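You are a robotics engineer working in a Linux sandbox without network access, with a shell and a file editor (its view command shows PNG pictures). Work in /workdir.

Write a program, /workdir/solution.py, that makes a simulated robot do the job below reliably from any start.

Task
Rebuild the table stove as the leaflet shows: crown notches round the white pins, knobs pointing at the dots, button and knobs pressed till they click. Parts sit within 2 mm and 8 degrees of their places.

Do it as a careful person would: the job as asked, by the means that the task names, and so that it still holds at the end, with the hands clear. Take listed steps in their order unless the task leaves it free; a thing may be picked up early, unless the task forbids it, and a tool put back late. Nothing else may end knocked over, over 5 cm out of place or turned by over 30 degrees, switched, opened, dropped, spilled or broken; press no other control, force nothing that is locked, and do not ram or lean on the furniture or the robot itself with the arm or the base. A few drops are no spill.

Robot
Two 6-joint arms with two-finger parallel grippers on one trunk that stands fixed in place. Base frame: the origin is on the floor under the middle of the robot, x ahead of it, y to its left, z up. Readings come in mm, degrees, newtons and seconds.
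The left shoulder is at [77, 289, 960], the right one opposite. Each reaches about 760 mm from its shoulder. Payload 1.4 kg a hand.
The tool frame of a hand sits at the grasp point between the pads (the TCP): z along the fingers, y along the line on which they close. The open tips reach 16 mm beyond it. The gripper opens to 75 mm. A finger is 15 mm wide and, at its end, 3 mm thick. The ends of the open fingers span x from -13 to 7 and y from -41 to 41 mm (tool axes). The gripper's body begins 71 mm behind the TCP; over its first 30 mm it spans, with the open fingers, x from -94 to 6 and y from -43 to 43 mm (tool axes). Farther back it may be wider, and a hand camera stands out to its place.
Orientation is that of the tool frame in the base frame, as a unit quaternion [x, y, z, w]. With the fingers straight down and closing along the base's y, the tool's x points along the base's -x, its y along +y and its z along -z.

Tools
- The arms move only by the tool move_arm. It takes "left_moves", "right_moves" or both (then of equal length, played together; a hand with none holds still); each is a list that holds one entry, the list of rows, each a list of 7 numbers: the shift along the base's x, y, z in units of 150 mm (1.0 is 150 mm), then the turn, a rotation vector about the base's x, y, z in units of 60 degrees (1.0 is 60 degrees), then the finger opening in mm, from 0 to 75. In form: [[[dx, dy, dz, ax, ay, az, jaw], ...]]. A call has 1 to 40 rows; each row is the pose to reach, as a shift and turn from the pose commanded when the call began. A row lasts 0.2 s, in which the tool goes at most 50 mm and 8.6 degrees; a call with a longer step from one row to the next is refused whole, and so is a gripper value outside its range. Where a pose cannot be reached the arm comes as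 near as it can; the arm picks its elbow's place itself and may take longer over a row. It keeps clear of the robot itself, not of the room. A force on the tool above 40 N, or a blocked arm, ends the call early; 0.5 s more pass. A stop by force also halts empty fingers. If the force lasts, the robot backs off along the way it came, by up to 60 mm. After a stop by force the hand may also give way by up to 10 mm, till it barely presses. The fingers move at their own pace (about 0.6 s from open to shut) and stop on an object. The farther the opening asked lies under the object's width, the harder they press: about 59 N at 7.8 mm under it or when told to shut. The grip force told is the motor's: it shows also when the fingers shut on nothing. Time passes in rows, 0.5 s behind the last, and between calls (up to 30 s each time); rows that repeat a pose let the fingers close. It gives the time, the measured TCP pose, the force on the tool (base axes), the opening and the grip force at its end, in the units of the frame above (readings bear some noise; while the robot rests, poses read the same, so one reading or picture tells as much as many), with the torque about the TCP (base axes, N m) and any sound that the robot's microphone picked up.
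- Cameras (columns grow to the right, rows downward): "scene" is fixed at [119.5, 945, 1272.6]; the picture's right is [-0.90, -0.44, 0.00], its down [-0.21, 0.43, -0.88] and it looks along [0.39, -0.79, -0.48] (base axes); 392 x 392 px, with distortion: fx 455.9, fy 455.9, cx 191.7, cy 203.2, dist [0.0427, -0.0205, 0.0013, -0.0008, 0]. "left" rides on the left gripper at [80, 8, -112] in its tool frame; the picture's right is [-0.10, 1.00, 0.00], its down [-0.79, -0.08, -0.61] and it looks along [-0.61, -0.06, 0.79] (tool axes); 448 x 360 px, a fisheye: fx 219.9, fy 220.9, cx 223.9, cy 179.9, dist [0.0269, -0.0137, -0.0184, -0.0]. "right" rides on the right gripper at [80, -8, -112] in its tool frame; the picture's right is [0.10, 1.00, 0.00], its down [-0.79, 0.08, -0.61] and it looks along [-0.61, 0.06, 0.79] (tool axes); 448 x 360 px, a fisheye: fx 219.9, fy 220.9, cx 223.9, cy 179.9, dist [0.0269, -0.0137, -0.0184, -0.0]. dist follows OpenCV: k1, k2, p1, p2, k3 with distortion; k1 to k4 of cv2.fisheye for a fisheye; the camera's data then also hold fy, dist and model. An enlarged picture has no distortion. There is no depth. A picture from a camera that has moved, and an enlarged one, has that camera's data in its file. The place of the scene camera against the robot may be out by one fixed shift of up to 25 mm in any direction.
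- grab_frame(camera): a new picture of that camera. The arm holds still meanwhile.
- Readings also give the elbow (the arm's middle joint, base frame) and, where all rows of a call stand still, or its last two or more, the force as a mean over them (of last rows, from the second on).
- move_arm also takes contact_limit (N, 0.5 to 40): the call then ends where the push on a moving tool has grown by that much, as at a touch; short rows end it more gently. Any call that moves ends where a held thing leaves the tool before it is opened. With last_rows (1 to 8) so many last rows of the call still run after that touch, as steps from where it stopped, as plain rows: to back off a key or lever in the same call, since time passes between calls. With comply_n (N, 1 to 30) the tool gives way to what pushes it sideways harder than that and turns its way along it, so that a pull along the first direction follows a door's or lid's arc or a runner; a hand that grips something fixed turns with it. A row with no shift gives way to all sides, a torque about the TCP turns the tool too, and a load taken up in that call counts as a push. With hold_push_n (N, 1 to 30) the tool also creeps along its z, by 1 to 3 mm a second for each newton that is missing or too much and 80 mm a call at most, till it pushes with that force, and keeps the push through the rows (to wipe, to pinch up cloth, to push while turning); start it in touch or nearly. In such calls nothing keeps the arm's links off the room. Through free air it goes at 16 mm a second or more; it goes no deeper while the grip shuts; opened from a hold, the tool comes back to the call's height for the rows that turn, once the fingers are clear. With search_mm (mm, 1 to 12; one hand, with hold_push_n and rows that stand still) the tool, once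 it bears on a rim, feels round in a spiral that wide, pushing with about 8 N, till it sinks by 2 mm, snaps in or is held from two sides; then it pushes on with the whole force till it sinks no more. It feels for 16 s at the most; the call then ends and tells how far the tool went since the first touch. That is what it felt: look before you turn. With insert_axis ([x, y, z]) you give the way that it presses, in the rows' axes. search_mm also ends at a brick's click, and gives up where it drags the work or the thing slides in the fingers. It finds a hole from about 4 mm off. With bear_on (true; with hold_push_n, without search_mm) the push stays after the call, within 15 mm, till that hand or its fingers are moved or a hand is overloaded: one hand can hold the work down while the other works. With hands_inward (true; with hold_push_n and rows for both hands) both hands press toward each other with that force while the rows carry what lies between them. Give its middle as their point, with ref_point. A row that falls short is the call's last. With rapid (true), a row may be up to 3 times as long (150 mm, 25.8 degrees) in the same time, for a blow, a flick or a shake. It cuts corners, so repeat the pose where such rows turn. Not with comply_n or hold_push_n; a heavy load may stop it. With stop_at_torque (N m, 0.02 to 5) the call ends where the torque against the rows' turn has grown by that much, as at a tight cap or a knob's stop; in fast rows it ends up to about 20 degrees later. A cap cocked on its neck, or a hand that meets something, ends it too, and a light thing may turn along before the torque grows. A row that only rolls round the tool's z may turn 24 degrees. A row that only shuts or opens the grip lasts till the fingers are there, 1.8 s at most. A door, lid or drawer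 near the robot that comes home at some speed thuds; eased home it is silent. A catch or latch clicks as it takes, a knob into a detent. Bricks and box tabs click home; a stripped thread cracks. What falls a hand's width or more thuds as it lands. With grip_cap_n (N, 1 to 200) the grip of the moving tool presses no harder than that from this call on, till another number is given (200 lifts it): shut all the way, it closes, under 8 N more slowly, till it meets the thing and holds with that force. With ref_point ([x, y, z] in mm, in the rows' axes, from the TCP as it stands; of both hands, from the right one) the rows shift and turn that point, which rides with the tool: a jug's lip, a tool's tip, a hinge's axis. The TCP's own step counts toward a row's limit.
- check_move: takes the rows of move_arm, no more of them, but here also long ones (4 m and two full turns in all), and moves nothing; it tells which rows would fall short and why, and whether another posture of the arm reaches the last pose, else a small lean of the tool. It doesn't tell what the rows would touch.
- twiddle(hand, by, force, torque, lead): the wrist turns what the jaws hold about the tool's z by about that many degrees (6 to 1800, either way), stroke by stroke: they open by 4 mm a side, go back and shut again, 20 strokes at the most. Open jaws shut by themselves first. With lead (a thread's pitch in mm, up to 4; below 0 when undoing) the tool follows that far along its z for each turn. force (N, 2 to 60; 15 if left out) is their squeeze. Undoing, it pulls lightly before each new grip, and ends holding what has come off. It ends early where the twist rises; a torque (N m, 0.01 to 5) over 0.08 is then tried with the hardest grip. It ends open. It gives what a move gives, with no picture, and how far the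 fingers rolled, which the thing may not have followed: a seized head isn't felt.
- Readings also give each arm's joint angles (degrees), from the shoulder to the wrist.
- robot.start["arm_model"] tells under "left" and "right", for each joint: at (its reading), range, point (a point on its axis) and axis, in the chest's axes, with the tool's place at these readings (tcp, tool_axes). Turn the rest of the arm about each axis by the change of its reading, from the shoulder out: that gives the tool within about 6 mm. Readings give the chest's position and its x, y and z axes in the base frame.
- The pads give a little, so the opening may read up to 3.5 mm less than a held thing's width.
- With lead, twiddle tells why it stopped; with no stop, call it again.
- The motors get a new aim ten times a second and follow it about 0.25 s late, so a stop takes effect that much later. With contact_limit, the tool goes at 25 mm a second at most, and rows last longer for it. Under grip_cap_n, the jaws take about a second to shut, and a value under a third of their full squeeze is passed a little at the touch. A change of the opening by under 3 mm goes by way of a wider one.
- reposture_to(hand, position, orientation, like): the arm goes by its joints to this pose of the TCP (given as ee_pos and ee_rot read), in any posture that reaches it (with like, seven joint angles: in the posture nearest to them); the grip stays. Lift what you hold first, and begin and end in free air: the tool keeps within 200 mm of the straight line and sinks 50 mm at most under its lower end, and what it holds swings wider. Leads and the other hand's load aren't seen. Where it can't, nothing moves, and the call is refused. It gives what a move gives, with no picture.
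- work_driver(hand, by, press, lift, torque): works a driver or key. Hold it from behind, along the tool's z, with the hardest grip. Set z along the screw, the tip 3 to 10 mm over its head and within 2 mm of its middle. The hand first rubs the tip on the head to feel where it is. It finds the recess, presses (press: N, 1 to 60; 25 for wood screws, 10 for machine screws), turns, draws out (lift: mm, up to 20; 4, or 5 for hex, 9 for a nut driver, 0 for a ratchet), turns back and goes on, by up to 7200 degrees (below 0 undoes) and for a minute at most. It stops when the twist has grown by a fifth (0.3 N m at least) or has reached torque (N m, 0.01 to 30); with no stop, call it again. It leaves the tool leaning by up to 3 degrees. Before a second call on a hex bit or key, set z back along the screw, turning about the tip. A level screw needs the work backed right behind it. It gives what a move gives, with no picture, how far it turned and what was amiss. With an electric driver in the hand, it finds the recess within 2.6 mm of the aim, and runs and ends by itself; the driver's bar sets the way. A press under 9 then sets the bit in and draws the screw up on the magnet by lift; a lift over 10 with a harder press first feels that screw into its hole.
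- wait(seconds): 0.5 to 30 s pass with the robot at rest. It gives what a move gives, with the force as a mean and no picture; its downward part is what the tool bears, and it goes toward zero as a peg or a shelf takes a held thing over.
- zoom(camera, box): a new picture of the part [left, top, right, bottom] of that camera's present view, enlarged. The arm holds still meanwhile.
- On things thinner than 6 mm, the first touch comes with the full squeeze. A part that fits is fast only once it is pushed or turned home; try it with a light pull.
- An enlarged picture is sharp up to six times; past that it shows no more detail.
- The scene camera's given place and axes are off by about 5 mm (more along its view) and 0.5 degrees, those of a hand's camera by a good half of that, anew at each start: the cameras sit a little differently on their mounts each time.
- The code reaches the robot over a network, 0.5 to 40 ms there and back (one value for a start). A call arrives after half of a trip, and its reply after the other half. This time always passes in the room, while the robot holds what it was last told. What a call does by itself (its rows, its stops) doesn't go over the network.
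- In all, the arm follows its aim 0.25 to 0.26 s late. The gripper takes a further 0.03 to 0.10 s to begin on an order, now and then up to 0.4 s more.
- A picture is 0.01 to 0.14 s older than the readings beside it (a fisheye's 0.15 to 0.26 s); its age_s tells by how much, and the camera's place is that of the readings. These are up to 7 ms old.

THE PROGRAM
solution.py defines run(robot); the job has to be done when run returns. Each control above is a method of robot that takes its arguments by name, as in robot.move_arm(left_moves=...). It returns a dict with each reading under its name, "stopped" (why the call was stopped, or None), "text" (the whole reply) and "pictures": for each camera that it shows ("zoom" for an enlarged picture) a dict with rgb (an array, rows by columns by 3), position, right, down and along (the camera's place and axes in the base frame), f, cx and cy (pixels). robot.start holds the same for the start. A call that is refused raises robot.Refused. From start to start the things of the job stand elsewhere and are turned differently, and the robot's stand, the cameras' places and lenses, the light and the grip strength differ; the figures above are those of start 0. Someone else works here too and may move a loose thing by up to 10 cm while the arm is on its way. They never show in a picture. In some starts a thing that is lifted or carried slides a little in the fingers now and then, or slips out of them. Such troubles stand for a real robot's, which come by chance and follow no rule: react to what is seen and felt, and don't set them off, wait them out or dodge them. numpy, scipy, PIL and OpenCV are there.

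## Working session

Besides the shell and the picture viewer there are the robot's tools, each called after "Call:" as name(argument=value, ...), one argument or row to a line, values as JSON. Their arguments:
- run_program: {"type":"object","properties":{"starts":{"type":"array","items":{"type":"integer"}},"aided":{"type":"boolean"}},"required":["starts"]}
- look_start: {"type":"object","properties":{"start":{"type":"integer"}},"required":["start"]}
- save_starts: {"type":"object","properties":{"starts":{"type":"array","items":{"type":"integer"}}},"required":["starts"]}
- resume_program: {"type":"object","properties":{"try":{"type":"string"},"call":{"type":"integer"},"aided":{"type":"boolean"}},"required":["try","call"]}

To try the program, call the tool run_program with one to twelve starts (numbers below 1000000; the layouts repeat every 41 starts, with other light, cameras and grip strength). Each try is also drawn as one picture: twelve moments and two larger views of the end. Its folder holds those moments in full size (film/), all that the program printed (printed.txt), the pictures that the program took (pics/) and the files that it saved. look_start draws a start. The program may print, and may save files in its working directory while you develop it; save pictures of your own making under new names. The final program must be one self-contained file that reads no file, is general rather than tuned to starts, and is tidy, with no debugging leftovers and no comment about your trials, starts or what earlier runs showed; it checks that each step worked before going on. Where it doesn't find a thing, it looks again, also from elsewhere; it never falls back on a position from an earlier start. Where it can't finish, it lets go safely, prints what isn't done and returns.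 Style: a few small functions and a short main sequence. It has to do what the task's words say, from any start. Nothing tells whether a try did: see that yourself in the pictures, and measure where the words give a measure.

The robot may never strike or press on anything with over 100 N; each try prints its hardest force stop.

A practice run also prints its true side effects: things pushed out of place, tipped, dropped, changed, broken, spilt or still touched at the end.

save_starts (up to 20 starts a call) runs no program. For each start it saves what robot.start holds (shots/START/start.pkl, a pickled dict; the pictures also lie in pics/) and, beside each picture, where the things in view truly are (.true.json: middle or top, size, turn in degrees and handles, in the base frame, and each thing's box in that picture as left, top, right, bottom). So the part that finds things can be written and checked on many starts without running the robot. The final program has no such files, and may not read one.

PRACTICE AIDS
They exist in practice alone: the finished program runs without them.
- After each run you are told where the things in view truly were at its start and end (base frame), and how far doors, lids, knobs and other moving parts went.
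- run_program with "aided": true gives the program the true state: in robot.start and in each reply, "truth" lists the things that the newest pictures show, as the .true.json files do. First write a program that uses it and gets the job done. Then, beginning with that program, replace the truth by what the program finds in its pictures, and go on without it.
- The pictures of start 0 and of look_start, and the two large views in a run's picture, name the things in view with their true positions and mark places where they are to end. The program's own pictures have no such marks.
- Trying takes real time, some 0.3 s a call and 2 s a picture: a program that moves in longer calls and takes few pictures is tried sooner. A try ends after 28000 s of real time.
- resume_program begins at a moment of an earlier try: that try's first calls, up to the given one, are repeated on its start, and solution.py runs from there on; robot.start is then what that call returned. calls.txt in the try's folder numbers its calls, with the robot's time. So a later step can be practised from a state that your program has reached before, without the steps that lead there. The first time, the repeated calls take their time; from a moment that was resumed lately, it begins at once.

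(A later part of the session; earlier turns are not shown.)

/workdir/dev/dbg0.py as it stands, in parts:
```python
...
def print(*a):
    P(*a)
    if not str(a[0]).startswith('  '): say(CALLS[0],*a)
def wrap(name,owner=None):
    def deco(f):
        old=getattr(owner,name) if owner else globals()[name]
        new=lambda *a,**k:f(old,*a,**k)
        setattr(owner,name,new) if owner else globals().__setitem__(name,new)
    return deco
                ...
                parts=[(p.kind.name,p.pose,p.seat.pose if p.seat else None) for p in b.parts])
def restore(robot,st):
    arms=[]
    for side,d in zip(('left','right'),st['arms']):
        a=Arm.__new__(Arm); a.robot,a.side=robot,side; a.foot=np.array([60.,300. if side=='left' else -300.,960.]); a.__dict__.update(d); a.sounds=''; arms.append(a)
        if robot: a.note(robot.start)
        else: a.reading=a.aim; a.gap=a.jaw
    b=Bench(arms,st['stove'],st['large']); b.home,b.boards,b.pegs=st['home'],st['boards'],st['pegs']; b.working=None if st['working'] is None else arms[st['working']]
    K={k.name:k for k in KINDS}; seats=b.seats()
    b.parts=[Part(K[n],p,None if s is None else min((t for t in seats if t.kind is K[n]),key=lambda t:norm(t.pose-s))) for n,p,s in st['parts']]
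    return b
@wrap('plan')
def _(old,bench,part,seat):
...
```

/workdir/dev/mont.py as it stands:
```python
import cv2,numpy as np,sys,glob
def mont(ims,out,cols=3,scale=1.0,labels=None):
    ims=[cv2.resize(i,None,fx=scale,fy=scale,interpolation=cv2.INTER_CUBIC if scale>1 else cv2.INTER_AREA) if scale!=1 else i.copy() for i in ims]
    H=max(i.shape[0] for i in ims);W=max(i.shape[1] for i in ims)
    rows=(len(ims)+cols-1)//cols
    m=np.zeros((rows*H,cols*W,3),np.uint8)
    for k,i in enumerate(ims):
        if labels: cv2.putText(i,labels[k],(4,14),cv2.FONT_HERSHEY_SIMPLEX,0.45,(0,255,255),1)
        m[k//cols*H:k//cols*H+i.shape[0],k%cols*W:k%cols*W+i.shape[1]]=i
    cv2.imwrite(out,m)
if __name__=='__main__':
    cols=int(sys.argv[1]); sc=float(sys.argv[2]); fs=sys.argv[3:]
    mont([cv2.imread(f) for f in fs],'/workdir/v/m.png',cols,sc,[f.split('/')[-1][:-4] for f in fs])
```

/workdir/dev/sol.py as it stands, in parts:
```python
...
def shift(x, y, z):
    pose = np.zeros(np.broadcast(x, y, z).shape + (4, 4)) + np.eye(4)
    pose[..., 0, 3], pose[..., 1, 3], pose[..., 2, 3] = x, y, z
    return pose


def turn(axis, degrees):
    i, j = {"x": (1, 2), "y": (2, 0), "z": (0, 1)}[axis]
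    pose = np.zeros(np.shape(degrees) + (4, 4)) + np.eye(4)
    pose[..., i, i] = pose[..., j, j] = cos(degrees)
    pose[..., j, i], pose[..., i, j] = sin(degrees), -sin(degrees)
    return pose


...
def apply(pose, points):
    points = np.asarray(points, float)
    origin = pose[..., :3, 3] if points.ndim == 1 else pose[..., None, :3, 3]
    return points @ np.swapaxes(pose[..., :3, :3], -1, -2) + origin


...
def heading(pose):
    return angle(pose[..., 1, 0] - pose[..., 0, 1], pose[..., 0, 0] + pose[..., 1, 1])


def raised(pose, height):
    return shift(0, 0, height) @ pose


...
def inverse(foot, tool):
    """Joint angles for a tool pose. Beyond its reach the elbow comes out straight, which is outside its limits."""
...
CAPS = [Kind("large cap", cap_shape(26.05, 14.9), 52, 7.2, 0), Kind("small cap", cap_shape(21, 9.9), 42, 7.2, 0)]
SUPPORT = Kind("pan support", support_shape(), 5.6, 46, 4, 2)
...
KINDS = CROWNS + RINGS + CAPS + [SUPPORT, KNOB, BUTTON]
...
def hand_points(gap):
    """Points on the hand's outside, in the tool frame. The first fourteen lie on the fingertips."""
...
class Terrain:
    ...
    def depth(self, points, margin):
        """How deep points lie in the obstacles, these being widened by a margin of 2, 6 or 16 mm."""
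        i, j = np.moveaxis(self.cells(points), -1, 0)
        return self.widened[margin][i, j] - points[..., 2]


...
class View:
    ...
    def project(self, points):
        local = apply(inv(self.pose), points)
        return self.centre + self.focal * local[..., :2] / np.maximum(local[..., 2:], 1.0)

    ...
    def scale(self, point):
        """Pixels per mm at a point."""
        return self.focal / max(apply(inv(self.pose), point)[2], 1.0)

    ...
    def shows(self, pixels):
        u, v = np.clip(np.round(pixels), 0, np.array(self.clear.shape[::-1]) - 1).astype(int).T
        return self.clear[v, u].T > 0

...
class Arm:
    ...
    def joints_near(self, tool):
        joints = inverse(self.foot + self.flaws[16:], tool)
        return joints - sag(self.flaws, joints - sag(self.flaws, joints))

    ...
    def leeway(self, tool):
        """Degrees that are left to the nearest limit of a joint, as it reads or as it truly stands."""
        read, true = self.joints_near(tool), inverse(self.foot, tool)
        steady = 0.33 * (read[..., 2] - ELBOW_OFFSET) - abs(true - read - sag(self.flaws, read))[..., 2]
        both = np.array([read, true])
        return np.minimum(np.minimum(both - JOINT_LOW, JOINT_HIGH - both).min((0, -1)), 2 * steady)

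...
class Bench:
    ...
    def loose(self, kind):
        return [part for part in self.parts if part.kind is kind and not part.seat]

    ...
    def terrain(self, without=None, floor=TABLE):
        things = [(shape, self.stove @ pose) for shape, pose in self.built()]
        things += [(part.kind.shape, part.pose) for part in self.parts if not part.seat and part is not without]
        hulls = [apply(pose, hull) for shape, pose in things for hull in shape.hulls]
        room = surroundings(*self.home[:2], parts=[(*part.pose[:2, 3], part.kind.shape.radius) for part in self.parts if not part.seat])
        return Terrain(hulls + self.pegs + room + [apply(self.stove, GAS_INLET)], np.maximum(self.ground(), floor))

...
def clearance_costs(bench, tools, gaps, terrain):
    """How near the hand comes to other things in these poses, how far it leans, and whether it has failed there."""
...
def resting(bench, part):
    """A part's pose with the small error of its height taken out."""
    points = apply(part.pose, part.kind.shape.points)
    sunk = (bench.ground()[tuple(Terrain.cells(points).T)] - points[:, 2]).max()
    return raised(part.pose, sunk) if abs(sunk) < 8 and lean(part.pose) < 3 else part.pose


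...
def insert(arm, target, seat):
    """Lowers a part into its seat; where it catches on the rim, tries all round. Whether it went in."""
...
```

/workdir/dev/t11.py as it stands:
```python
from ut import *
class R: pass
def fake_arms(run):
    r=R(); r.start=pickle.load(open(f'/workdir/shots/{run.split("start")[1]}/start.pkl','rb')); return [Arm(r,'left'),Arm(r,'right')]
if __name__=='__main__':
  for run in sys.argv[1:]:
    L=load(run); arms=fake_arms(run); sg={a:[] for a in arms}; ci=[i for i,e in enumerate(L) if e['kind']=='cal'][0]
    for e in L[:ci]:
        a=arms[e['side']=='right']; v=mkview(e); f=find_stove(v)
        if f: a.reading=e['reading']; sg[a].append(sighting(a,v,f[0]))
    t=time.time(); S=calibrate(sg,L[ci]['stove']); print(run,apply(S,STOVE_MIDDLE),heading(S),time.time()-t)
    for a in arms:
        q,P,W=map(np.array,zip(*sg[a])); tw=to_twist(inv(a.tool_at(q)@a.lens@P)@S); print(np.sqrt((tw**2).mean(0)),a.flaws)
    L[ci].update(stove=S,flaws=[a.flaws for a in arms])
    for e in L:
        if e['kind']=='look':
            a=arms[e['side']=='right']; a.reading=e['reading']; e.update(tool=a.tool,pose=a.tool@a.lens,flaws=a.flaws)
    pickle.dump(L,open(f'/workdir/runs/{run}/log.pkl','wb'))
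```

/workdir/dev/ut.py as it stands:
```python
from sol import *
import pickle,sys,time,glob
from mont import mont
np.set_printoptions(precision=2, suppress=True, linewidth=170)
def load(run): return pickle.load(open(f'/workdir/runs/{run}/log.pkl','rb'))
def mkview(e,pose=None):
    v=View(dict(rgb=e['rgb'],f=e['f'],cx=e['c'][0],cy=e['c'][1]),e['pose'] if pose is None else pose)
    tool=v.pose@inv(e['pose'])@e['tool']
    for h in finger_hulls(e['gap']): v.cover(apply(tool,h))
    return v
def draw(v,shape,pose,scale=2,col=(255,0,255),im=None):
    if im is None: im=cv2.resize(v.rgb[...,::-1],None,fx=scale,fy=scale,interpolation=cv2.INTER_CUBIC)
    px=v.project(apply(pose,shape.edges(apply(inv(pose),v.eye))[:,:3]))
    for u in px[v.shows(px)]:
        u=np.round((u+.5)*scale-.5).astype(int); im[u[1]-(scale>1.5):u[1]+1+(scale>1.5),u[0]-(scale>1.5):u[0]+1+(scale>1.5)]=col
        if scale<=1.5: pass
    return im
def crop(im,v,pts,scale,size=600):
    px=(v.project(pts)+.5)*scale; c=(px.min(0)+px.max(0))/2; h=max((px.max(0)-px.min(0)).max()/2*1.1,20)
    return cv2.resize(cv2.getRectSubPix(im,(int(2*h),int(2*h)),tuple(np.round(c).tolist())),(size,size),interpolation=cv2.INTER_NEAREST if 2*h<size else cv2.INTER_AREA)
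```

```bash
cd /workdir; grep -v "nothing" runs/017_start1/all.txt | cut -c1-150 | awk '$1>=483 || /button/' | head -70; echo; grep -v "nothing" runs/017_start27/all.txt | cut -c1-150 | awk '$1>=460 && $1<=700|| /knob/ && $1<400' | grep -v "stove 0" | head -60
```

```text
 113  322 v46 [ 398. -232.  748.] button 0.50 [ 405. -217.  755.] tilt 36
 483  752   v151 stove 0.62 [-0.3  0.  -0.1 -1.6 -0.3  0.8]
 483  752    seated? knob 0.81 [-0.01  0.14 -0.17 -0.59  0.21  2.38] across 0.5 along 2.4
 483  752 LEG seat button right cost 1.9 tilt 25 [ 405. -217.  755.] -> [337. 179. 803.]
 486  761   v153 measure_loose 0.68 [-0.5 12.7 -0.   1.1 -0.8  3.6]
 486  761 Trying again: the button lies otherwise than planned
 486  761 LEG seat button right cost 2.0 tilt 29 [ 406. -220.  758.] -> [337. 179. 803.]
 489  768   v155 measure_loose 0.45 [ 0.9 -1.3  0.   3.8  6.7 -6.4]
 489  768 Trying again: the button lies otherwise than planned
 489  768 LEG seat button right cost 1.8 tilt 29 [ 409. -211.  756.] -> [337. 179. 803.]
 491  771   v157 measure_loose 0.48 [-0.8  7.6  0.  -1.2  2.6 -0.5]
 491  771 Trying again: the button lies otherwise than planned
 491  771 LEG seat button right cost 1.7 tilt 29 [ 407. -208.  757.] -> [337. 179. 803.]
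 493  774   v159 measure_loose 0.49 [ 3.8 -6.7  0.  -0.4 -5.7 -2.6]
 493  774 Trying again: the button lies otherwise than planned
 493  774 LEG drag button right cost 10.2 tilt 39 [ 406. -212.  752.] -> [ 427. -241.  752.]
 496  783   v161 measure_loose 0.41 [51.3 -0.9 -0.   2.5  3.8  5. ]
 496  783 Trying again: the button is not where it lay
 502  793 v164 [ 266. -166.  748.] button 0.42 [ 263. -161.  753.] tilt 95
 502  793 LEG stop button left cost 9.6 tilt 62 [ 263. -161.  753.] -> [320. 320. 802.]
 505  808   v166 measure_loose 0.35 [  0.6  78.    0.   -5.8   2.4 -18.3]
 505  808 Trying again: the button is not where it lay
 512  824 v169 [ 264. -164.  740.] button 0.25 [ 263. -158.  748.] tilt 90
 512  824 LEG drag button right cost 10.2 tilt 90 [ 263. -158.  748.] -> [ 230. -143.  748.]
 514  835   v171 measure_loose 0.37 [ -5.2 -89.6  -0.    4.7  -0.6  -3.9]
 514  835 Trying again: the button is not where it lay
 522  849 v175 [ 396. -222.  748.] button 0.54 [ 407. -217.  757.] tilt 33
 522  849 LEG seat button right cost 1.9 tilt 25 [ 407. -217.  757.] -> [337. 179. 803.]
 524  852   v177 measure_loose 0.67 [-11.6  -2.6  -0.    1.2  -4.8   5.5]
 524  852 Trying again: the button lies otherwise than planned
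 524  852 LEG seat button right cost 1.8 tilt 25 [ 406. -224.  760.] -> [337. 179. 803.]
 526  854   v179 measure_loose 0.66 [-8.  -4.5  0.   0.2  0.6  3.9]
 526  854 Trying again: the button lies otherwise than planned
 526  854 LEG seat button right cost 1.8 tilt 25 [ 405. -224.  764.] -> [337. 179. 803.]
 528  857   v181 measure_loose 0.68 [-5.1  1.4  0.  -1.3  2.   3.1]
 532  860   v182 measure_loose 0.59 [-7.4 -2.8  0.  -1.1  2.2 -5. ]
 539  867   lower short 0.7 [0.1 0.9] F [ 1.   1.4 -1.4]
 542  871 Trying again: the fingers missed the button
 542  871 LEG seat button left cost 1.3 tilt 7 [ 404. -220.  761.] -> [337. 179. 803.]
 546  882   v184 measure_loose 0.36 [ 2.8 31.9  0.   2.8  0.  -8. ]
 546  882 Trying again: the button is not where it lay
 557  903 v189 [ 400. -214.  748.] button 0.53 [ 404. -217.  755.] tilt 37
 557  903 LEG seat button right cost 2.0 tilt 25 [ 404. -217.  755.] -> [337. 179. 803.]
 559  907   v191 measure_loose 0.71 [-1.1 13.   0.   1.6 -1.2  2.3]
 559  907 Trying again: the button lies otherwise than planned
 559  907 LEG seat button right cost 2.1 tilt 25 [ 406. -220.  756.] -> [337. 179. 803.]
 561  910   v193 measure_loose 0.63 [-6.5 12.5  0.   0.3 -1.7  5.3]
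 561  910 Trying again: the button lies otherwise than planned
 561  910 LEG seat button right cost 1.8 tilt 29 [ 407. -224.  760.] -> [337. 179. 803.]
 564  916   v195 measure_loose 0.46 [-11.5   5.9  -0.   -1.6   8.6  -8.1]
 564  916 Trying again: the button lies otherwise than planned
 564  916 Not done: the button and what follows it.
 565  921 END calls 565 pics 166 real 1483 cpu 184

  87  259 v35 [ 336. -208.  748.] knob 0.86 [ 332. -207.  747.] tilt 0
 116  322 v47 [248. 480. 740.] knob 0.57 [256. 488. 762.] tilt 91
 382  629 LEG seat knob right cost 0.5 tilt 7 [ 332. -207.  747.] -> [333.  93. 803.]
 463  746   v154 measure_loose 0.08 [-11.6  -7.    0.    5.8  -1.1  -0.9]
 463  746 Trying again: the knob is not where it lay
 471  762 v158 [260. 564. 748.] knob 0.46 [267. 584. 755.] tilt 101
 471  762 LEG stop knob left cost 17.9 tilt 105 [267. 584. 755.] -> [340. 130. 816.]
 473  773   v160 measure_loose 0.38 [ 1.8 -9.5 -0.   6.4 -6.2  2.4]
 473  773 Trying again: the knob is not where it lay
 552  941 v197 [ 190. -396.  740.] knob 0.45 [ 204. -374.  758.] tilt 89
 552  941 LEG stop knob right cost 15.2 tilt 120 [ 204. -374.  758.] -> [ 307. -107.  762.]
 554  950   v199 measure_loose 0.32 [-20.3 178.3  -0.    2.9  -1.9  24.9]
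 554  950 Trying again: the knob is not where it lay
 646 1149 v240 [388. -24. 740.] knob 0.67 [387. -19. 753.] tilt 88
 646 1149 LEG stop knob left cost 19.3 tilt 90 [387. -19. 753.] -> [347.  47. 816.]
 649 1164   v242 measure_loose 0.19 [-10.1  -2.9  -0.    1.8   1.6  -9. ]
 649 1164 Trying again: the knob is not where it lay
 658 1185 v246 [396.  52. 802.] knob 0.43 [421.  65. 820.] tilt 89
 658 1185 LEG drag knob left cost 13.8 tilt 89 [421.  65. 820.] -> [424.  29. 820.]
 662 1197   v248 measure_loose 0.36 [ 0.6 -1.4  0.  -1.6  4.5 -2.4]
 662 1197 Trying again: the knob is not where it lay
 683 1236 v258 [398.  56. 802.] knob 0.46 [421.  61. 820.] tilt 89
 683 1236 LEG drag knob left cost 14.2 tilt 69 [421.  61. 820.] -> [391.  41. 820.]
 687 1247   v260 measure_loose 0.24 [  1.9 -14.1   0.    2.7   1.7 -11. ]
 687 1247 Trying again: the knob is not where it lay
```

```bash
cd /workdir/dev; cat > t23.py <<'E'
from ut import *
K={k.name:k for k in KINDS}
def full(items,cols=4,scale=0.9):
    ims=[];tags=[]
    for run,i in items:
        e=load(run)[i]; v=mkview(e); im=cv2.resize(v.rgb[...,::-1],None,fx=scale,fy=scale,interpolation=cv2.INTER_CUBIC)
        for f in e['fits']:
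            if f[0]!='stove': im=draw(v,K[f[0]].shape,f[1],scale,im=im)
        ims.append(im);tags.append(run[4:]+' %d'%i)
    mont(ims,'/workdir/v/m.png',cols,1,tags)
E
python3 -c "
from t23 import *
a,b='017_start1','017_start27'
full([(a,46),(a,153),(a,164),(a,181),(b,47),(b,158),(b,197),(b,240),(b,242),(b,246),('017_start18',243),('017_start18',117)])
"
```

```text
(no output)
```

View /workdir/v/m.png

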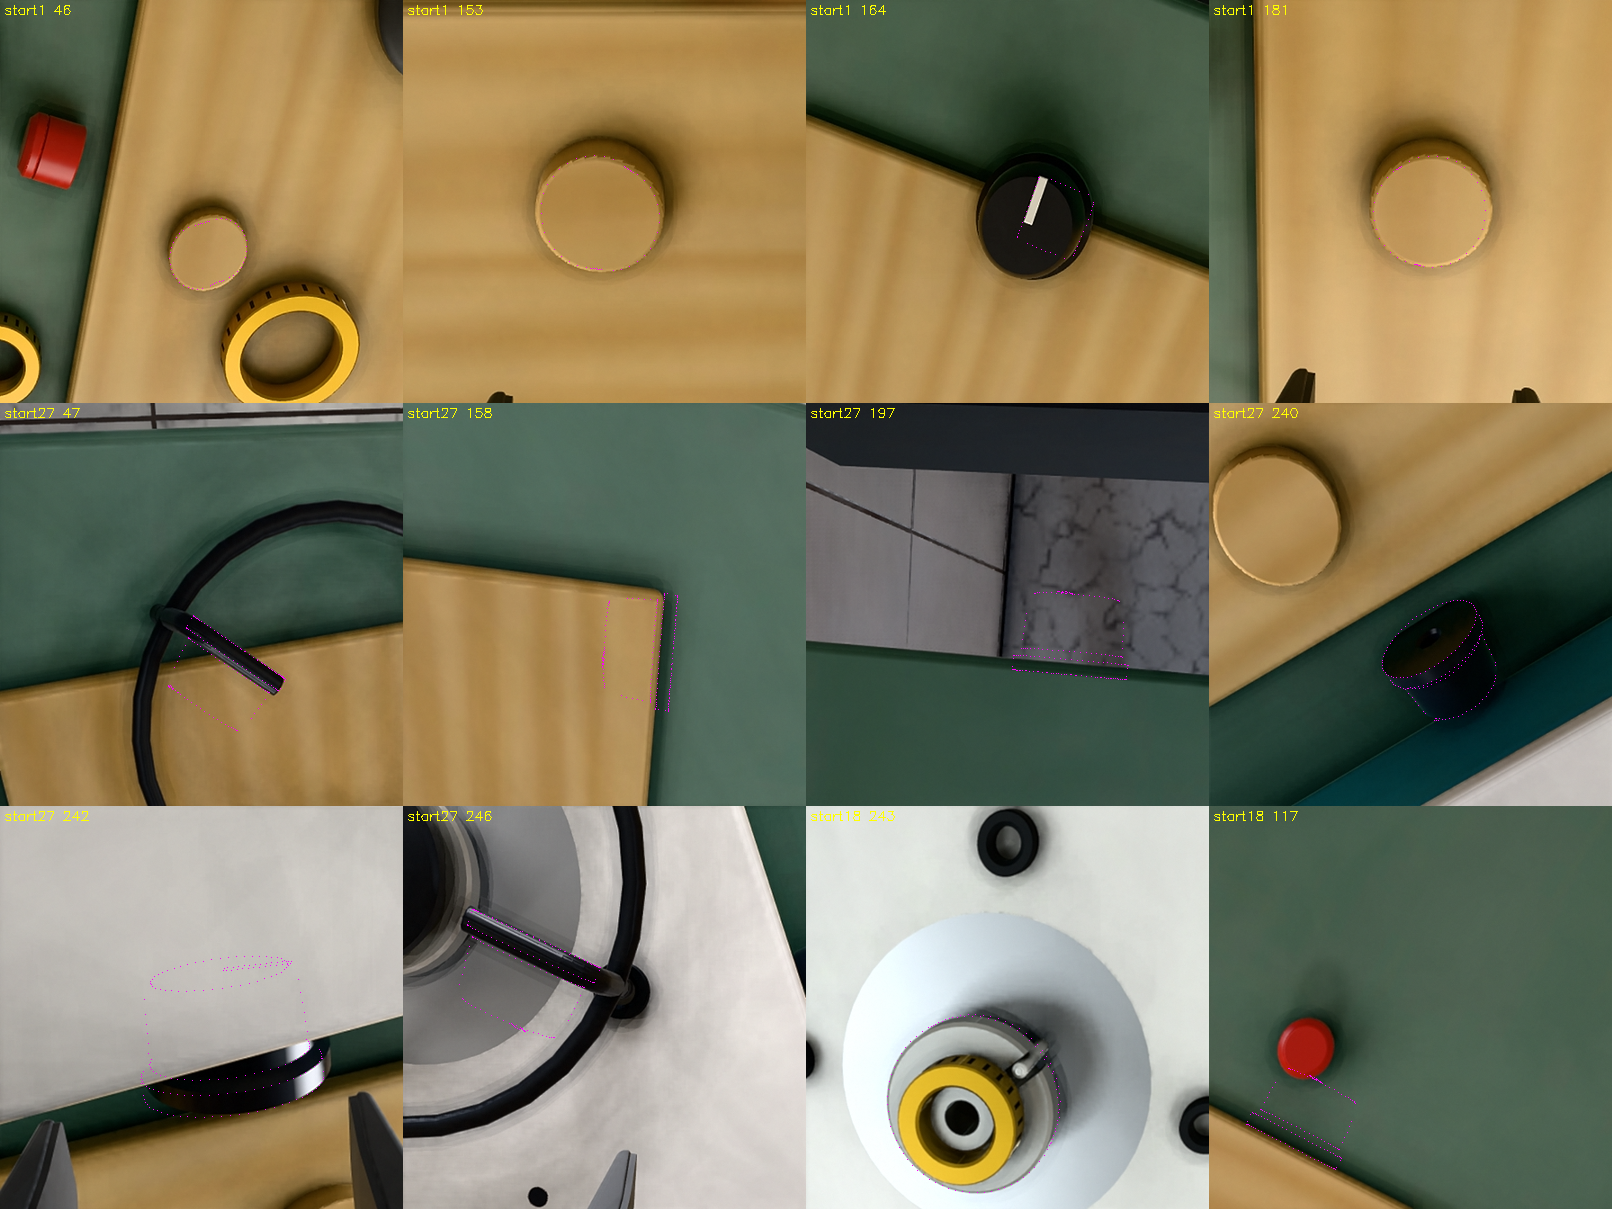

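```bash
cd /workdir/dev; cat > t24.py <<'E'
from ut import *
K={k.name:k for k in KINDS}
import collections
def inside(v,kind,pose):
    m=np.zeros(v.clear.shape,np.uint8)
    for h in kind.shape.hulls[:-1 if kind is SUPPORT else None]:
        cv2.fillConvexPoly(m,cv2.convexHull(np.clip(v.project(apply(pose,h)),-9000,9000).astype(np.int32)),1)
    return (cv2.erode(m,np.ones((3,3)))>0)&(v.clear>0)
rows=collections.defaultdict(list)
for run in sorted(glob.glob('/workdir/runs/017_*')):
    L=load(run.split('/')[-1])
    for i,e in enumerate(L):
        if e['kind']!='look': continue
        for n,p,s in e['fits']:
            if n!='stove' and s>0.72 and e['tag'] in('measure_loose','close_up','seated','measure_held'):
                v=mkview(e); m=inside(v,K[n],p)
                if m.sum()>50: rows[n.split()[-1]].append((run[-7:],e['side'],np.median(v.tones[m],0),np.percentile(v.tones[m].max(1),[25,75])))
for n,r in rows.items():
    c=np.array([x[2] for x in r])+3; 
    print(n,len(r),'R/G',np.percentile(c[:,0]/c[:,1],[0,5,50,95,100]),'B/G',np.percentile(c[:,2]/c[:,1],[0,5,50,95,100]),'max',np.percentile(c.max(1),[0,5,50,95,100]).round())
E
python3 t24.py; python3 - <<'E'
import cv2,glob,numpy as np,sys
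sys.path.insert(0,'/workdir/dev')
from mont import mont
ims=[cv2.resize(cv2.imread(glob.glob(f'/workdir/shots/{s}/pics/*right.png')[0]),None,fx=.6,fy=.6,interpolation=cv2.INTER_AREA) for s in range(30)]
mont(ims,'/workdir/v/m.png',6,1,[str(i) for i in range(30)])
E
```

```text
crown 130 R/G [0.89 0.96 1.03 1.1  1.15] B/G [0.69 0.86 0.92 1.01 1.04] max [ 44.  66. 111. 199. 254.]
cap 116 R/G [0.87 0.89 0.95 1.2  1.36] B/G [0.54 0.61 1.04 1.35 1.39] max [ 5. 10. 26. 47. 79.]
ring 91 R/G [0.77 0.87 1.3  1.49 1.58] B/G [0.06 0.07 0.1  0.25 0.44] max [ 31.  42.  93. 132. 143.]
knob 49 R/G [0.75 0.79 1.03 1.34 1.5 ] B/G [0.33 0.59 1.02 1.44 1.49] max [ 6.  7. 16. 34. 52.]
support 5 R/G [0.96 0.96 0.99 1.23 1.24] B/G [0.65 0.66 0.74 0.86 0.86] max [25. 26. 43. 55. 56.]
button 41 R/G [3.12 5.22 6.15 7.47 8.29] B/G [0.31 0.34 0.43 0.55 0.58] max [ 68. 108. 133. 163. 165.]
```

View /workdir/v/m.png

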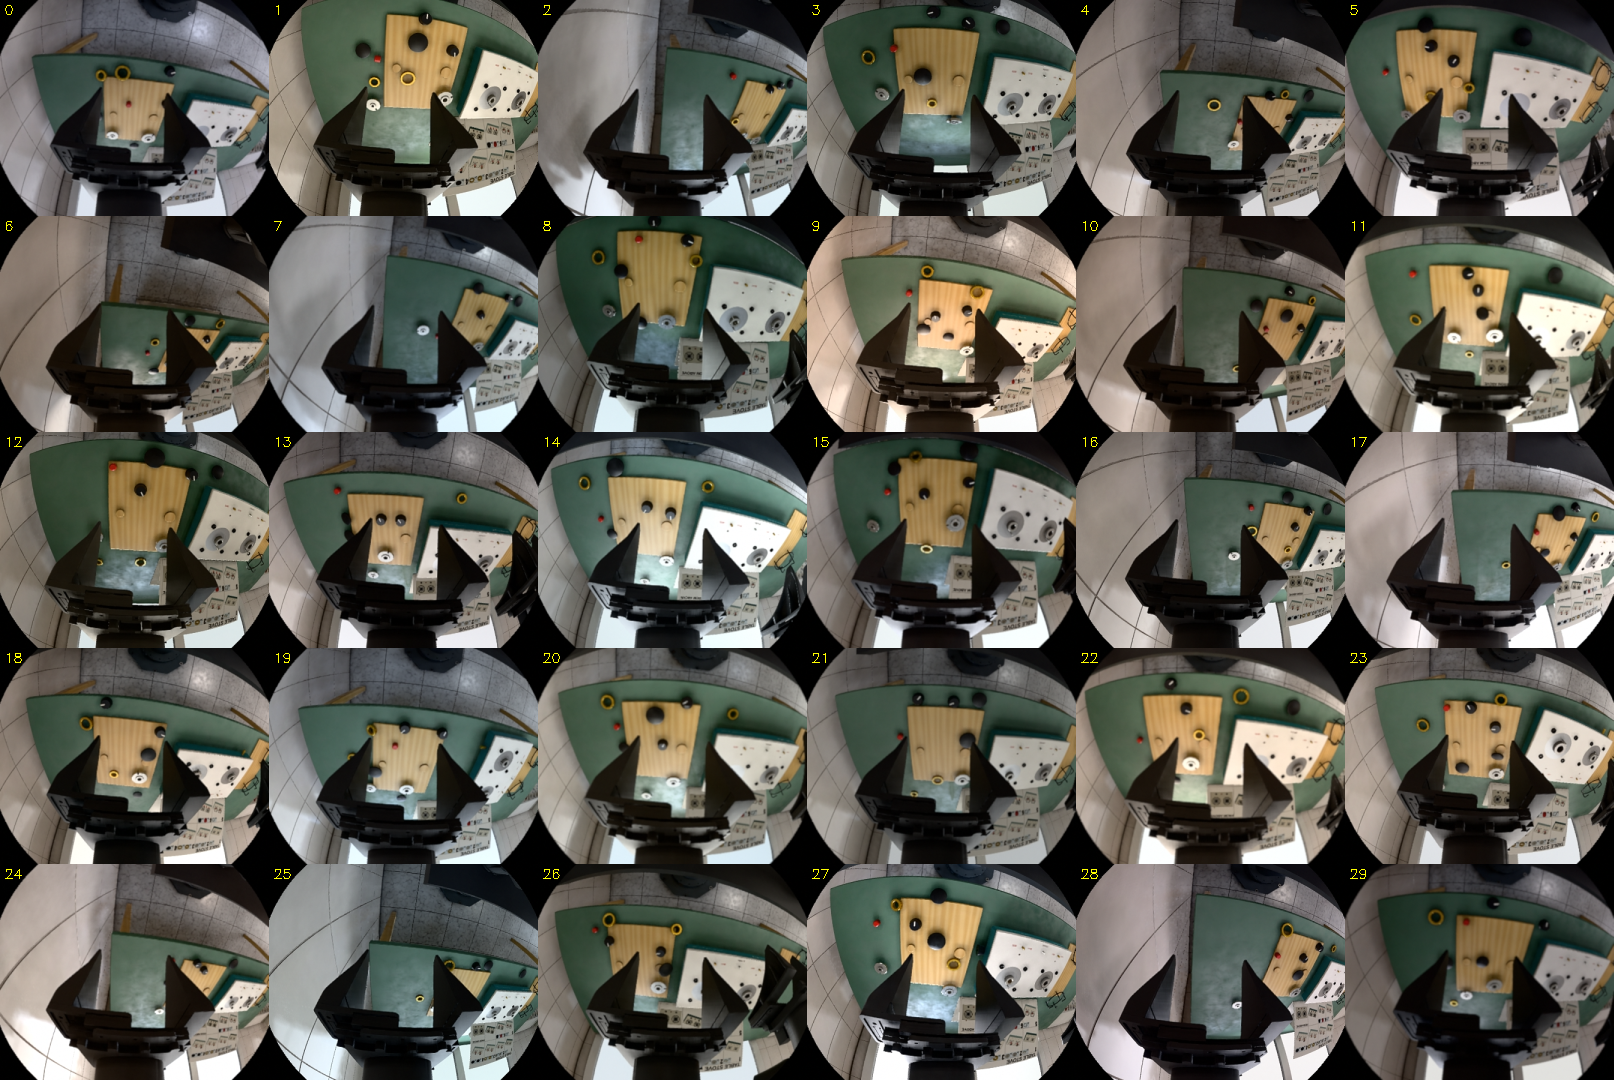

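```bash
cd /workdir/dev; cat > t25.py <<'E'
from ut import *
def tint(tones,colour):
    r,g,b=np.moveaxis(tones+4,-1,0)
    margins={'red':lambda:[r/g/2.2],
             'brass':lambda:[0.36*g/b,r/g/0.9,2*g/r],
             'black':lambda:[62/np.maximum(r,g),(r+5)/g/0.85,(b+7)/r/0.72],
             'grey':lambda:[g/36,r/g/0.84,b/r/0.6]}[colour]()
    return np.clip(0.5+4*(np.min(margins,0)-1),0,1)
if __name__=='__main__':
    ims=[]
    for run,idx in eval(sys.argv[1]):
        L=load(run)
        for i in idx:
            v=mkview(L[i]); t=v.tones
            im=tint(t,'red')[...,None]*[0,0,255]+tint(t,'brass')[...,None]*[0,220,220]+tint(t,'black')[...,None]*[255,80,0]+tint(t,'grey')[...,None]*[120,120,120]
            ims+=[cv2.resize(x,None,fx=.45,fy=.45,interpolation=cv2.INTER_AREA) for x in(v.rgb[...,::-1],np.clip(im*v.clear[...,None],0,255).astype(np.uint8))]
    mont(ims,'/workdir/v/m.png',8)
E
python3 t25.py "[('017_start9',[15,17,19,26]),('017_start27',[15,17,19,240]),('017_start1',[15,17,19,46]),('017_start4',[15,17,19,22]),('017_start26',[15,17,19,22]),('017_start18',[15,17,19,243])]"
```

```text
(no output)
```

View /workdir/v/m.png

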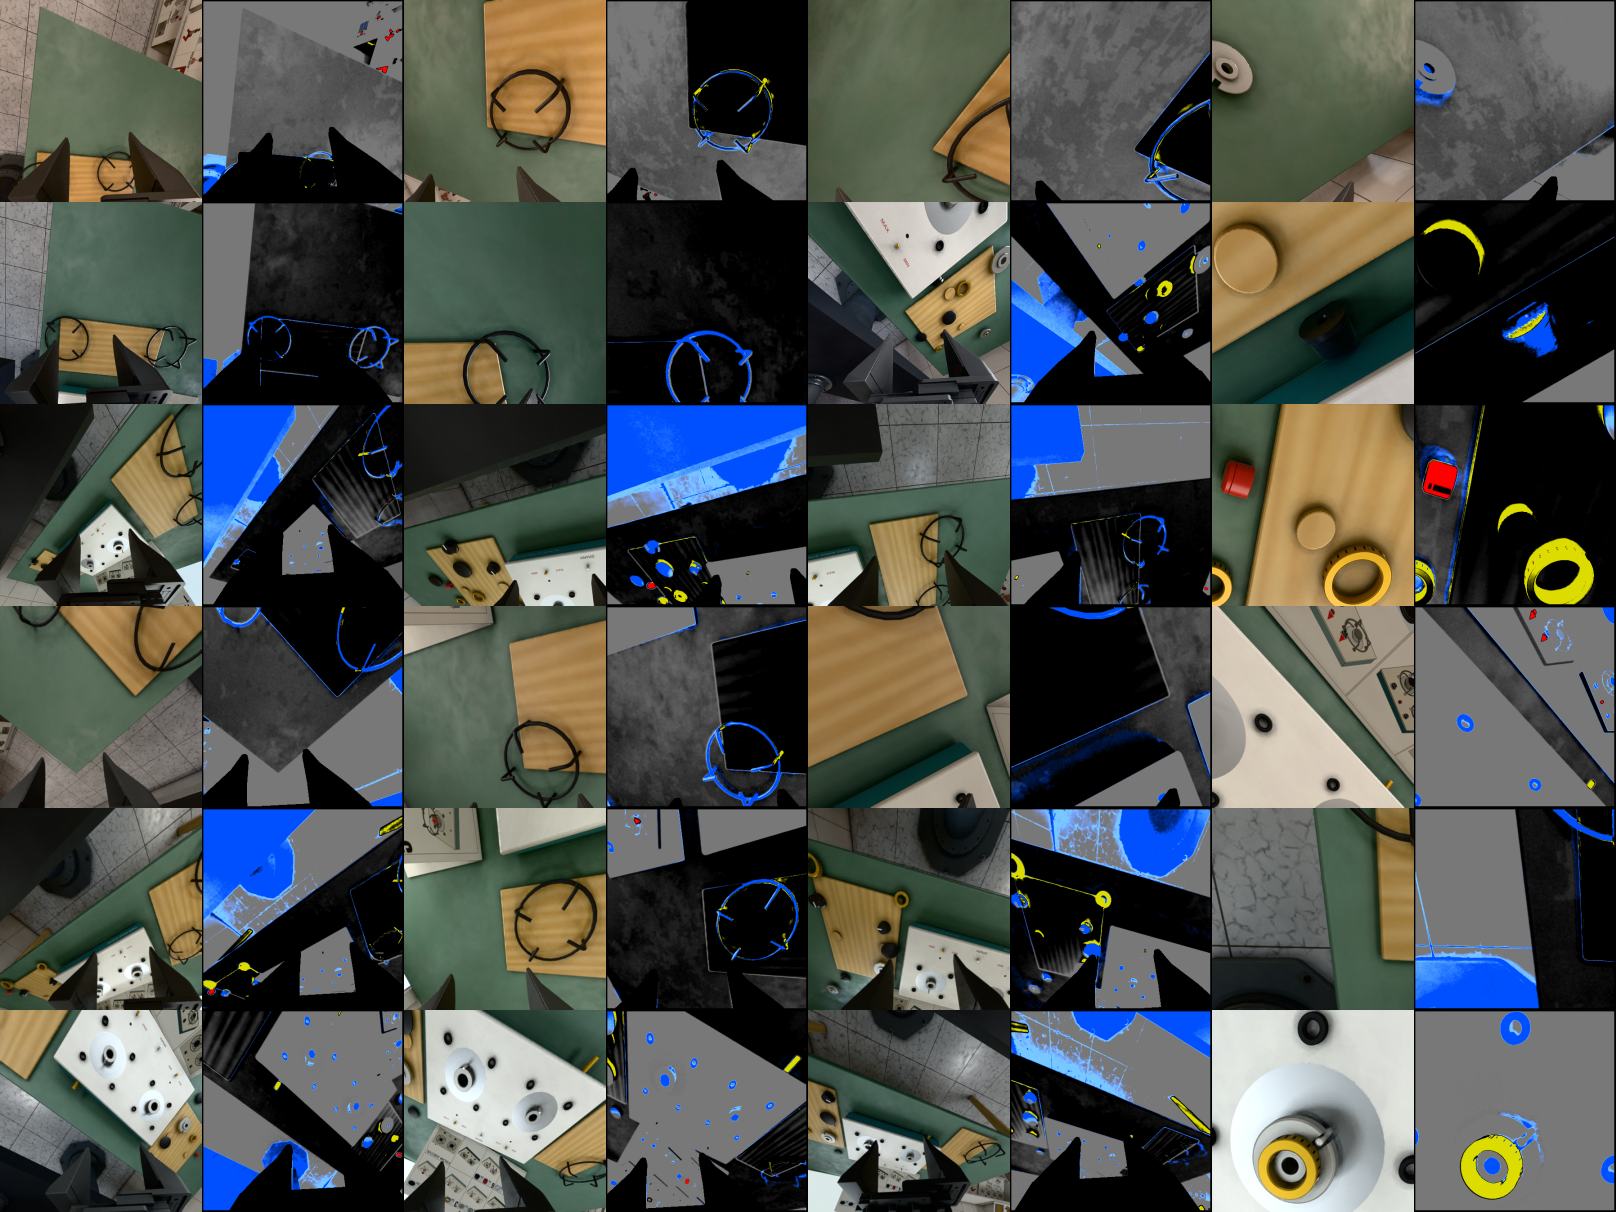

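```bash
cd /workdir/dev; cp -r ../src ../dev/src_017; cat > st.py <<'E'
from ut import *
src=open('/workdir/dev/dbg0.py').read()
exec(src[src.index('def restore'):src.index("@wrap('plan')")])
def state(run,call):
    return restore(None,[e for e in load(run) if e['kind']=='state' and e['call']<=call][-1])
E
cat > t26.py <<'E'
from st import *
for run,call in(('017_start0',291),('017_start19',375)):
    b=state(run,call); part=b.loose(CAPS[1])[0]; T=b.terrain(without=part); pose=resting(b,part); arm=b.arms[1]; k=part.kind
    print(run,pose[:3,3],arm.flaws.round(1))
    for short in(0,6):
      for t in (44,48,52,56,60):
        tools=pose@turn('z',np.arange(0,360,2)-heading(pose))@shift(-short,0,k.waist)@turn('y',180-t)@shift(-3,0,-12)
        lw=np.minimum(arm.leeway(tools),arm.leeway(raised(tools,55))); i=lw.argmax()
        rest=apply(tools[i],hand_points(52)[14:])
        print(short,t,'az',2*i,'leeway %.1f'%lw[i],'read',arm.joints_near(tools[i]).round(),'true elbow %.0f'%inverse(arm.foot,tools[i])[2],'depth %.1f'%T.depth(rest,6).max(),'cost %.1f'%clearance_costs(b,tools[i:i+1],(42,52),T)[0])
tr=pickle.load(open('truths.pkl','rb')); print(type(tr),type(tr[0]), list(tr[0])[:2] if not isinstance(tr[0],dict) else list(tr[0].items())[:2])
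E
python3 t26.py
```

```text
017_start0 [ 747.04 -174.2   740.08] [-0.3 -0.8 -1.1 -0.6  0.2 -2.2  0.1  0.2  0.6  0.9 -0.2 -0.1 -0.1  0.6  0.7 -4.3 -1.6  1.5 -1.4]
0 44 az 90 leeway -15.2 read [  3.  88.  14.  76.  44. -84.] true elbow 14 depth -23.8 cost 3.7
0 48 az 88 leeway -15.2 read [  2.  88.  14.  73.  48. -82.] true elbow 14 depth -21.5 cost 4.5
0 52 az 10 leeway 2.7 read [11. 83. 33. 12. -1.  2.] true elbow 35 depth -1.9 cost 23.5
0 56 az 10 leeway 16.2 read [11. 78. 45. -0. -1.  2.] true elbow 46 depth 9.6 cost 1000.0
0 60 az 10 leeway 24.2 read [ 11.  76.  53. -10.  -1.   2.] true elbow 54 depth 21.4 cost 1000.0
6 44 az 88 leeway -15.2 read [  3.  88.  14.  74.  44. -82.] true elbow 14 depth -23.8 cost 3.7
6 48 az 88 leeway -15.2 read [  2.  88.  14.  74.  48. -83.] true elbow 14 depth -21.5 cost 4.5
6 52 az 10 leeway 9.7 read [11. 79. 40.  8. -1.  2.] true elbow 41 depth -1.9 cost 23.9
6 56 az 10 leeway 20.8 read [11. 76. 50. -2. -1.  2.] true elbow 51 depth 9.6 cost 1000.0
6 60 az 10 leeway 27.1 read [ 11.  74.  57. -12.  -1.   2.] true elbow 58 depth 21.4 cost 1000.0
017_start19 [ 745.32 -182.41  740.27] [-0.4 -1.  -0.4  1.8  0.1 -0.5  0.   0.3  0.   1.1  0.3  0.1  0.2 -2.1 -1.2  3.8  7.5  2.5 -2.3]
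0 44 az 268 leeway -16.1 read [ 17.  89.  13.  95. -42. 116.] true elbow 14 depth 125.8 cost 1000.0
0 48 az 272 leeway -16.1 read [ 18.  90.  13.  94. -46. 114.] true elbow 14 depth 107.5 cost 1000.0
0 52 az 10 leeway -5.8 read [10. 79. 38. 10. -0. -0.] true elbow 30 depth -7.0 cost 5.8
0 56 az 10 leeway 10.9 read [10. 76. 49. -1. -0. -0.] true elbow 44 depth 3.6 cost 1000.0
0 60 az 10 leeway 18.2 read [ 10.  74.  56. -11.  -0.  -0.] true elbow 53 depth 15.4 cost 1000.0
6 44 az 270 leeway -16.1 read [ 18.  89.  13.  94. -42. 114.] true elbow 14 depth 111.8 cost 1000.0
6 48 az 272 leeway -16.1 read [ 19.  90.  13.  95. -46. 114.] true elbow 14 depth 107.6 cost 1000.0
6 52 az 10 leeway 3.7 read [10. 77. 44.  7. -0. -0.] true elbow 37 depth -7.2 cost 5.8
6 56 az 10 leeway 15.0 read [10. 74. 53. -4. -0. -0.] true elbow 49 depth 3.4 cost 1000.0
6 60 az 10 leeway 21.2 read [ 10.  72.  60. -13.  -0.  -0.] true elbow 56 depth 15.2 cost 1000.0
<class 'dict'> <class 'list'> [{'name': 'table stove', 'centre': [561.0, 148.0, 784.0], 'size': [360.0, 260.0, 89.0], 'yaw': -90.0, 'tilt': 0, 'foot_top_z': [740.0, 829.0], 'box': [149, 146, 351, 250]}, {'name': 'large burner crown', 'centre': [660.0, -123.0, 761.0], 'size': [58.0, 58.0, 26.0], 'yaw': 60.0, 'tilt': 0, 'foot_top_z': [748.0, 773.0]}]
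```

```bash
cd /workdir/dev; python3 - <<'E'
import pickle,numpy as np
tr=pickle.load(open('truths.pkl','rb')); rows=[]
for s,l in tr.items():
    for t in l:
        if any(w in t['name'] for w in('crown','ring','cap','knob','button','pan')):
            x,y,z=t['centre']; rows.append((round(np.hypot(x-60,abs(y)-300)),s,t['name'],x,y,t['tilt']))
print([r[:3] for r in sorted(rows,reverse=True)[:14]])
print('tilted',[(r[1],r[2],r[5]) for r in rows if r[5]>12])
print('near',[r[:5] for r in sorted(rows)[:4]])
E
cat t17.py
```

```text
[(699, 0, 'small stove cap'), (697, 19, 'small stove cap'), (691, 14, 'small burner crown'), (686, 18, 'small stove cap'), (684, 30, 'small stove cap'), (674, 7, 'small flame ring'), (671, 24, 'small burner crown'), (670, 6, 'stove pan support'), (669, 20, 'small burner crown'), (668, 13, 'small burner crown'), (667, 24, 'large flame ring'), (665, 25, 'stove pan support'), (664, 26, 'small burner crown'), (660, 2, 'large flame ring')]
tilted [(0, 'small flame ring', 17), (1, 'spark button', 87), (2, 'stove knob', 21), (3, 'large burner crown', 32), (4, 'stove knob', 21), (7, 'stove knob', 20), (11, 'small stove cap', 31), (13, 'large flame ring', 16), (13, 'large stove cap', 24), (13, 'small stove cap', 27), (15, 'large flame ring', 14), (15, 'small flame ring', 28), (17, 'large stove cap', 23), (19, 'small flame ring', 29), (20, 'stove knob', 29), (23, 'small flame ring', 16), (23, 'small stove cap', 27), (24, 'large flame ring', 21), (25, 'large flame ring', 15), (26, 'large flame ring', 13), (26, 'large stove cap', 29), (26, 'small flame ring', 21), (27, 'small flame ring', 20), (27, 'stove knob', 88), (28, 'large flame ring', 16), (30, 'large stove cap', 20)]
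near [(158, 8, 'stove knob', 188.0, -208.0), (159, 15, 'small flame ring', 212.0, -254.0), (170, 3, 'stove knob', 224.0, -255.0), (186, 15, 'small stove cap', 245.0, -315.0)]
# offline planning on the true layouts
from ut import *
from t13 import kind_of
from t11 import fake_arms
TR=pickle.load(open('truths.pkl','rb'))
def fake_bench(s):
    T=TR[s]; arms=fake_arms(f'start{s}'); st=[t for t in T if t['name']=='table stove'][0]
    for a in arms: a.flaws[0]=1e-6
    S=shift(*st['centre'][:2],STOVE_TOP)@turn('z',st['yaw']+90)@shift(17,0,0); b=Bench(arms,S,1)
    bb=[t for t in T if t['name']=='burner board'] or [dict(centre=[st['centre'][0]-25,st['centre'][1]-326],yaw=-90)]
    sb=[t for t in T if t['name']=='support board'] or [dict(centre=[st['centre'][0]-15,st['centre'][1]+300],yaw=-90)]
    for t,x,y in ((bb[0],145,110),(sb[0],160,85)):
        P=shift(*t['centre'][:2],748)@turn('z',t['yaw']+90); b.boards.append(apply(P,block(-x,x,-y,y,0)))
        if x==145: b.pegs=[apply(P,circle(0,o,7.5,r)) for o,r in ((76,19),(-76,14))]
    G=Terrain(b.boards+b.pegs)
    for t in T:
        if any(w in t['name'] for w in('board','table','leaflet')): continue
        k=kind_of(t['name']); ds=np.arange(0,360,10.); P=shift(*t['centre'])@turn('z',ds)@turn('y',t['tilt'])@turn('z',t['yaw']+90-ds)@shift(*-k.shape.middle)
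        pts=apply(P,k.shape.points); d=(G.heights[tuple(np.moveaxis(G.cells(pts),-1,0))]-pts[...,2]); P=P[np.clip(d,0,None).sum(1).argmin()]
        if t['tilt']>60 and s==27: P=shift(*t['centre'])@turn('z',90)@turn('y',90)@shift(*-k.shape.middle)
        b.parts.append(Part(k,P))
    return b
if __name__=='__main__':
  for s in map(int,sys.argv[1:]):
    b=fake_bench(s); out=[]; t=time.time()
    for seat in b.seats():
        txt=seat.kind.name.split()[-1][:4]+':'
        if not b.loose(seat.kind): continue
        for n in range(5):
            leg=min((plan(b,p,seat) for p in b.loose(seat.kind)),key=lambda l:l.cost)
            if leg.cost>=NEVER: txt+='FAIL'; b.parts.remove(b.loose(seat.kind)[0]); break
            txt+='%s%d/%d'%(leg.arm.side[0].upper(),180-lean(leg.grip),leg.cost)+{'seat':'','stop':'>','drag':'~'}[leg.way]; leg.part.pose=leg.goal
            if leg.way=='seat': leg.part.seat=seat; break
        out.append(txt)
    print(s,' '.join(out),'%.0fs'%(time.time()-t),flush=True)
```

```bash
cd /workdir/dev; cat > t27.py <<'E'
from ut import *
def cut(run,i,P,r=22,size=400):
    e=load(run)[i]; v=mkview(e); c=v.project(np.array(P,float)); h=r*v.scale(np.array(P,float))
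    im=cv2.getRectSubPix(np.ascontiguousarray(v.rgb[...,::-1]),(int(2*h),int(2*h)),tuple(c.tolist()))
    im=cv2.resize(im,(size,size),interpolation=cv2.INTER_CUBIC).astype(np.float32)
    return (255*np.clip(im/np.percentile(im,99.5),0,1)**0.7).astype(np.uint8)
def seen(run,P,n=4,r=22):
    out=[]
    for i,e in enumerate(load(run)):
        if e['kind']=='look':
            v=mkview(e); P=np.array(P,float); c=v.project(P)
            if v.shows(c[None])[0] and (c>40).all() and (c<408).all() and apply(inv(v.pose),P)[2]>0: out.append((v.scale(P),i))
    return [i for _,i in sorted(out,reverse=True)[:n]]
if __name__=='__main__':
    ims=[];tags=[]
    for run,P,r in(('017_start1',(387,-274,749),18),('017_start27',(390,-13,754),28)):
        for i in seen(run,P): ims.append(cut(run,i,P,r)); tags.append(str(i))
    L=load('017_start4')
    for i in(188,189,190,199):
        ims.append(cut('017_start4',i,apply(L[i]['fits'][-1][1],[0,0,8]),18)); tags.append(str(i))
    mont(ims,'/workdir/v/m.png',4,1,tags)
E
python3 t27.py
```

```text
(no output)
```

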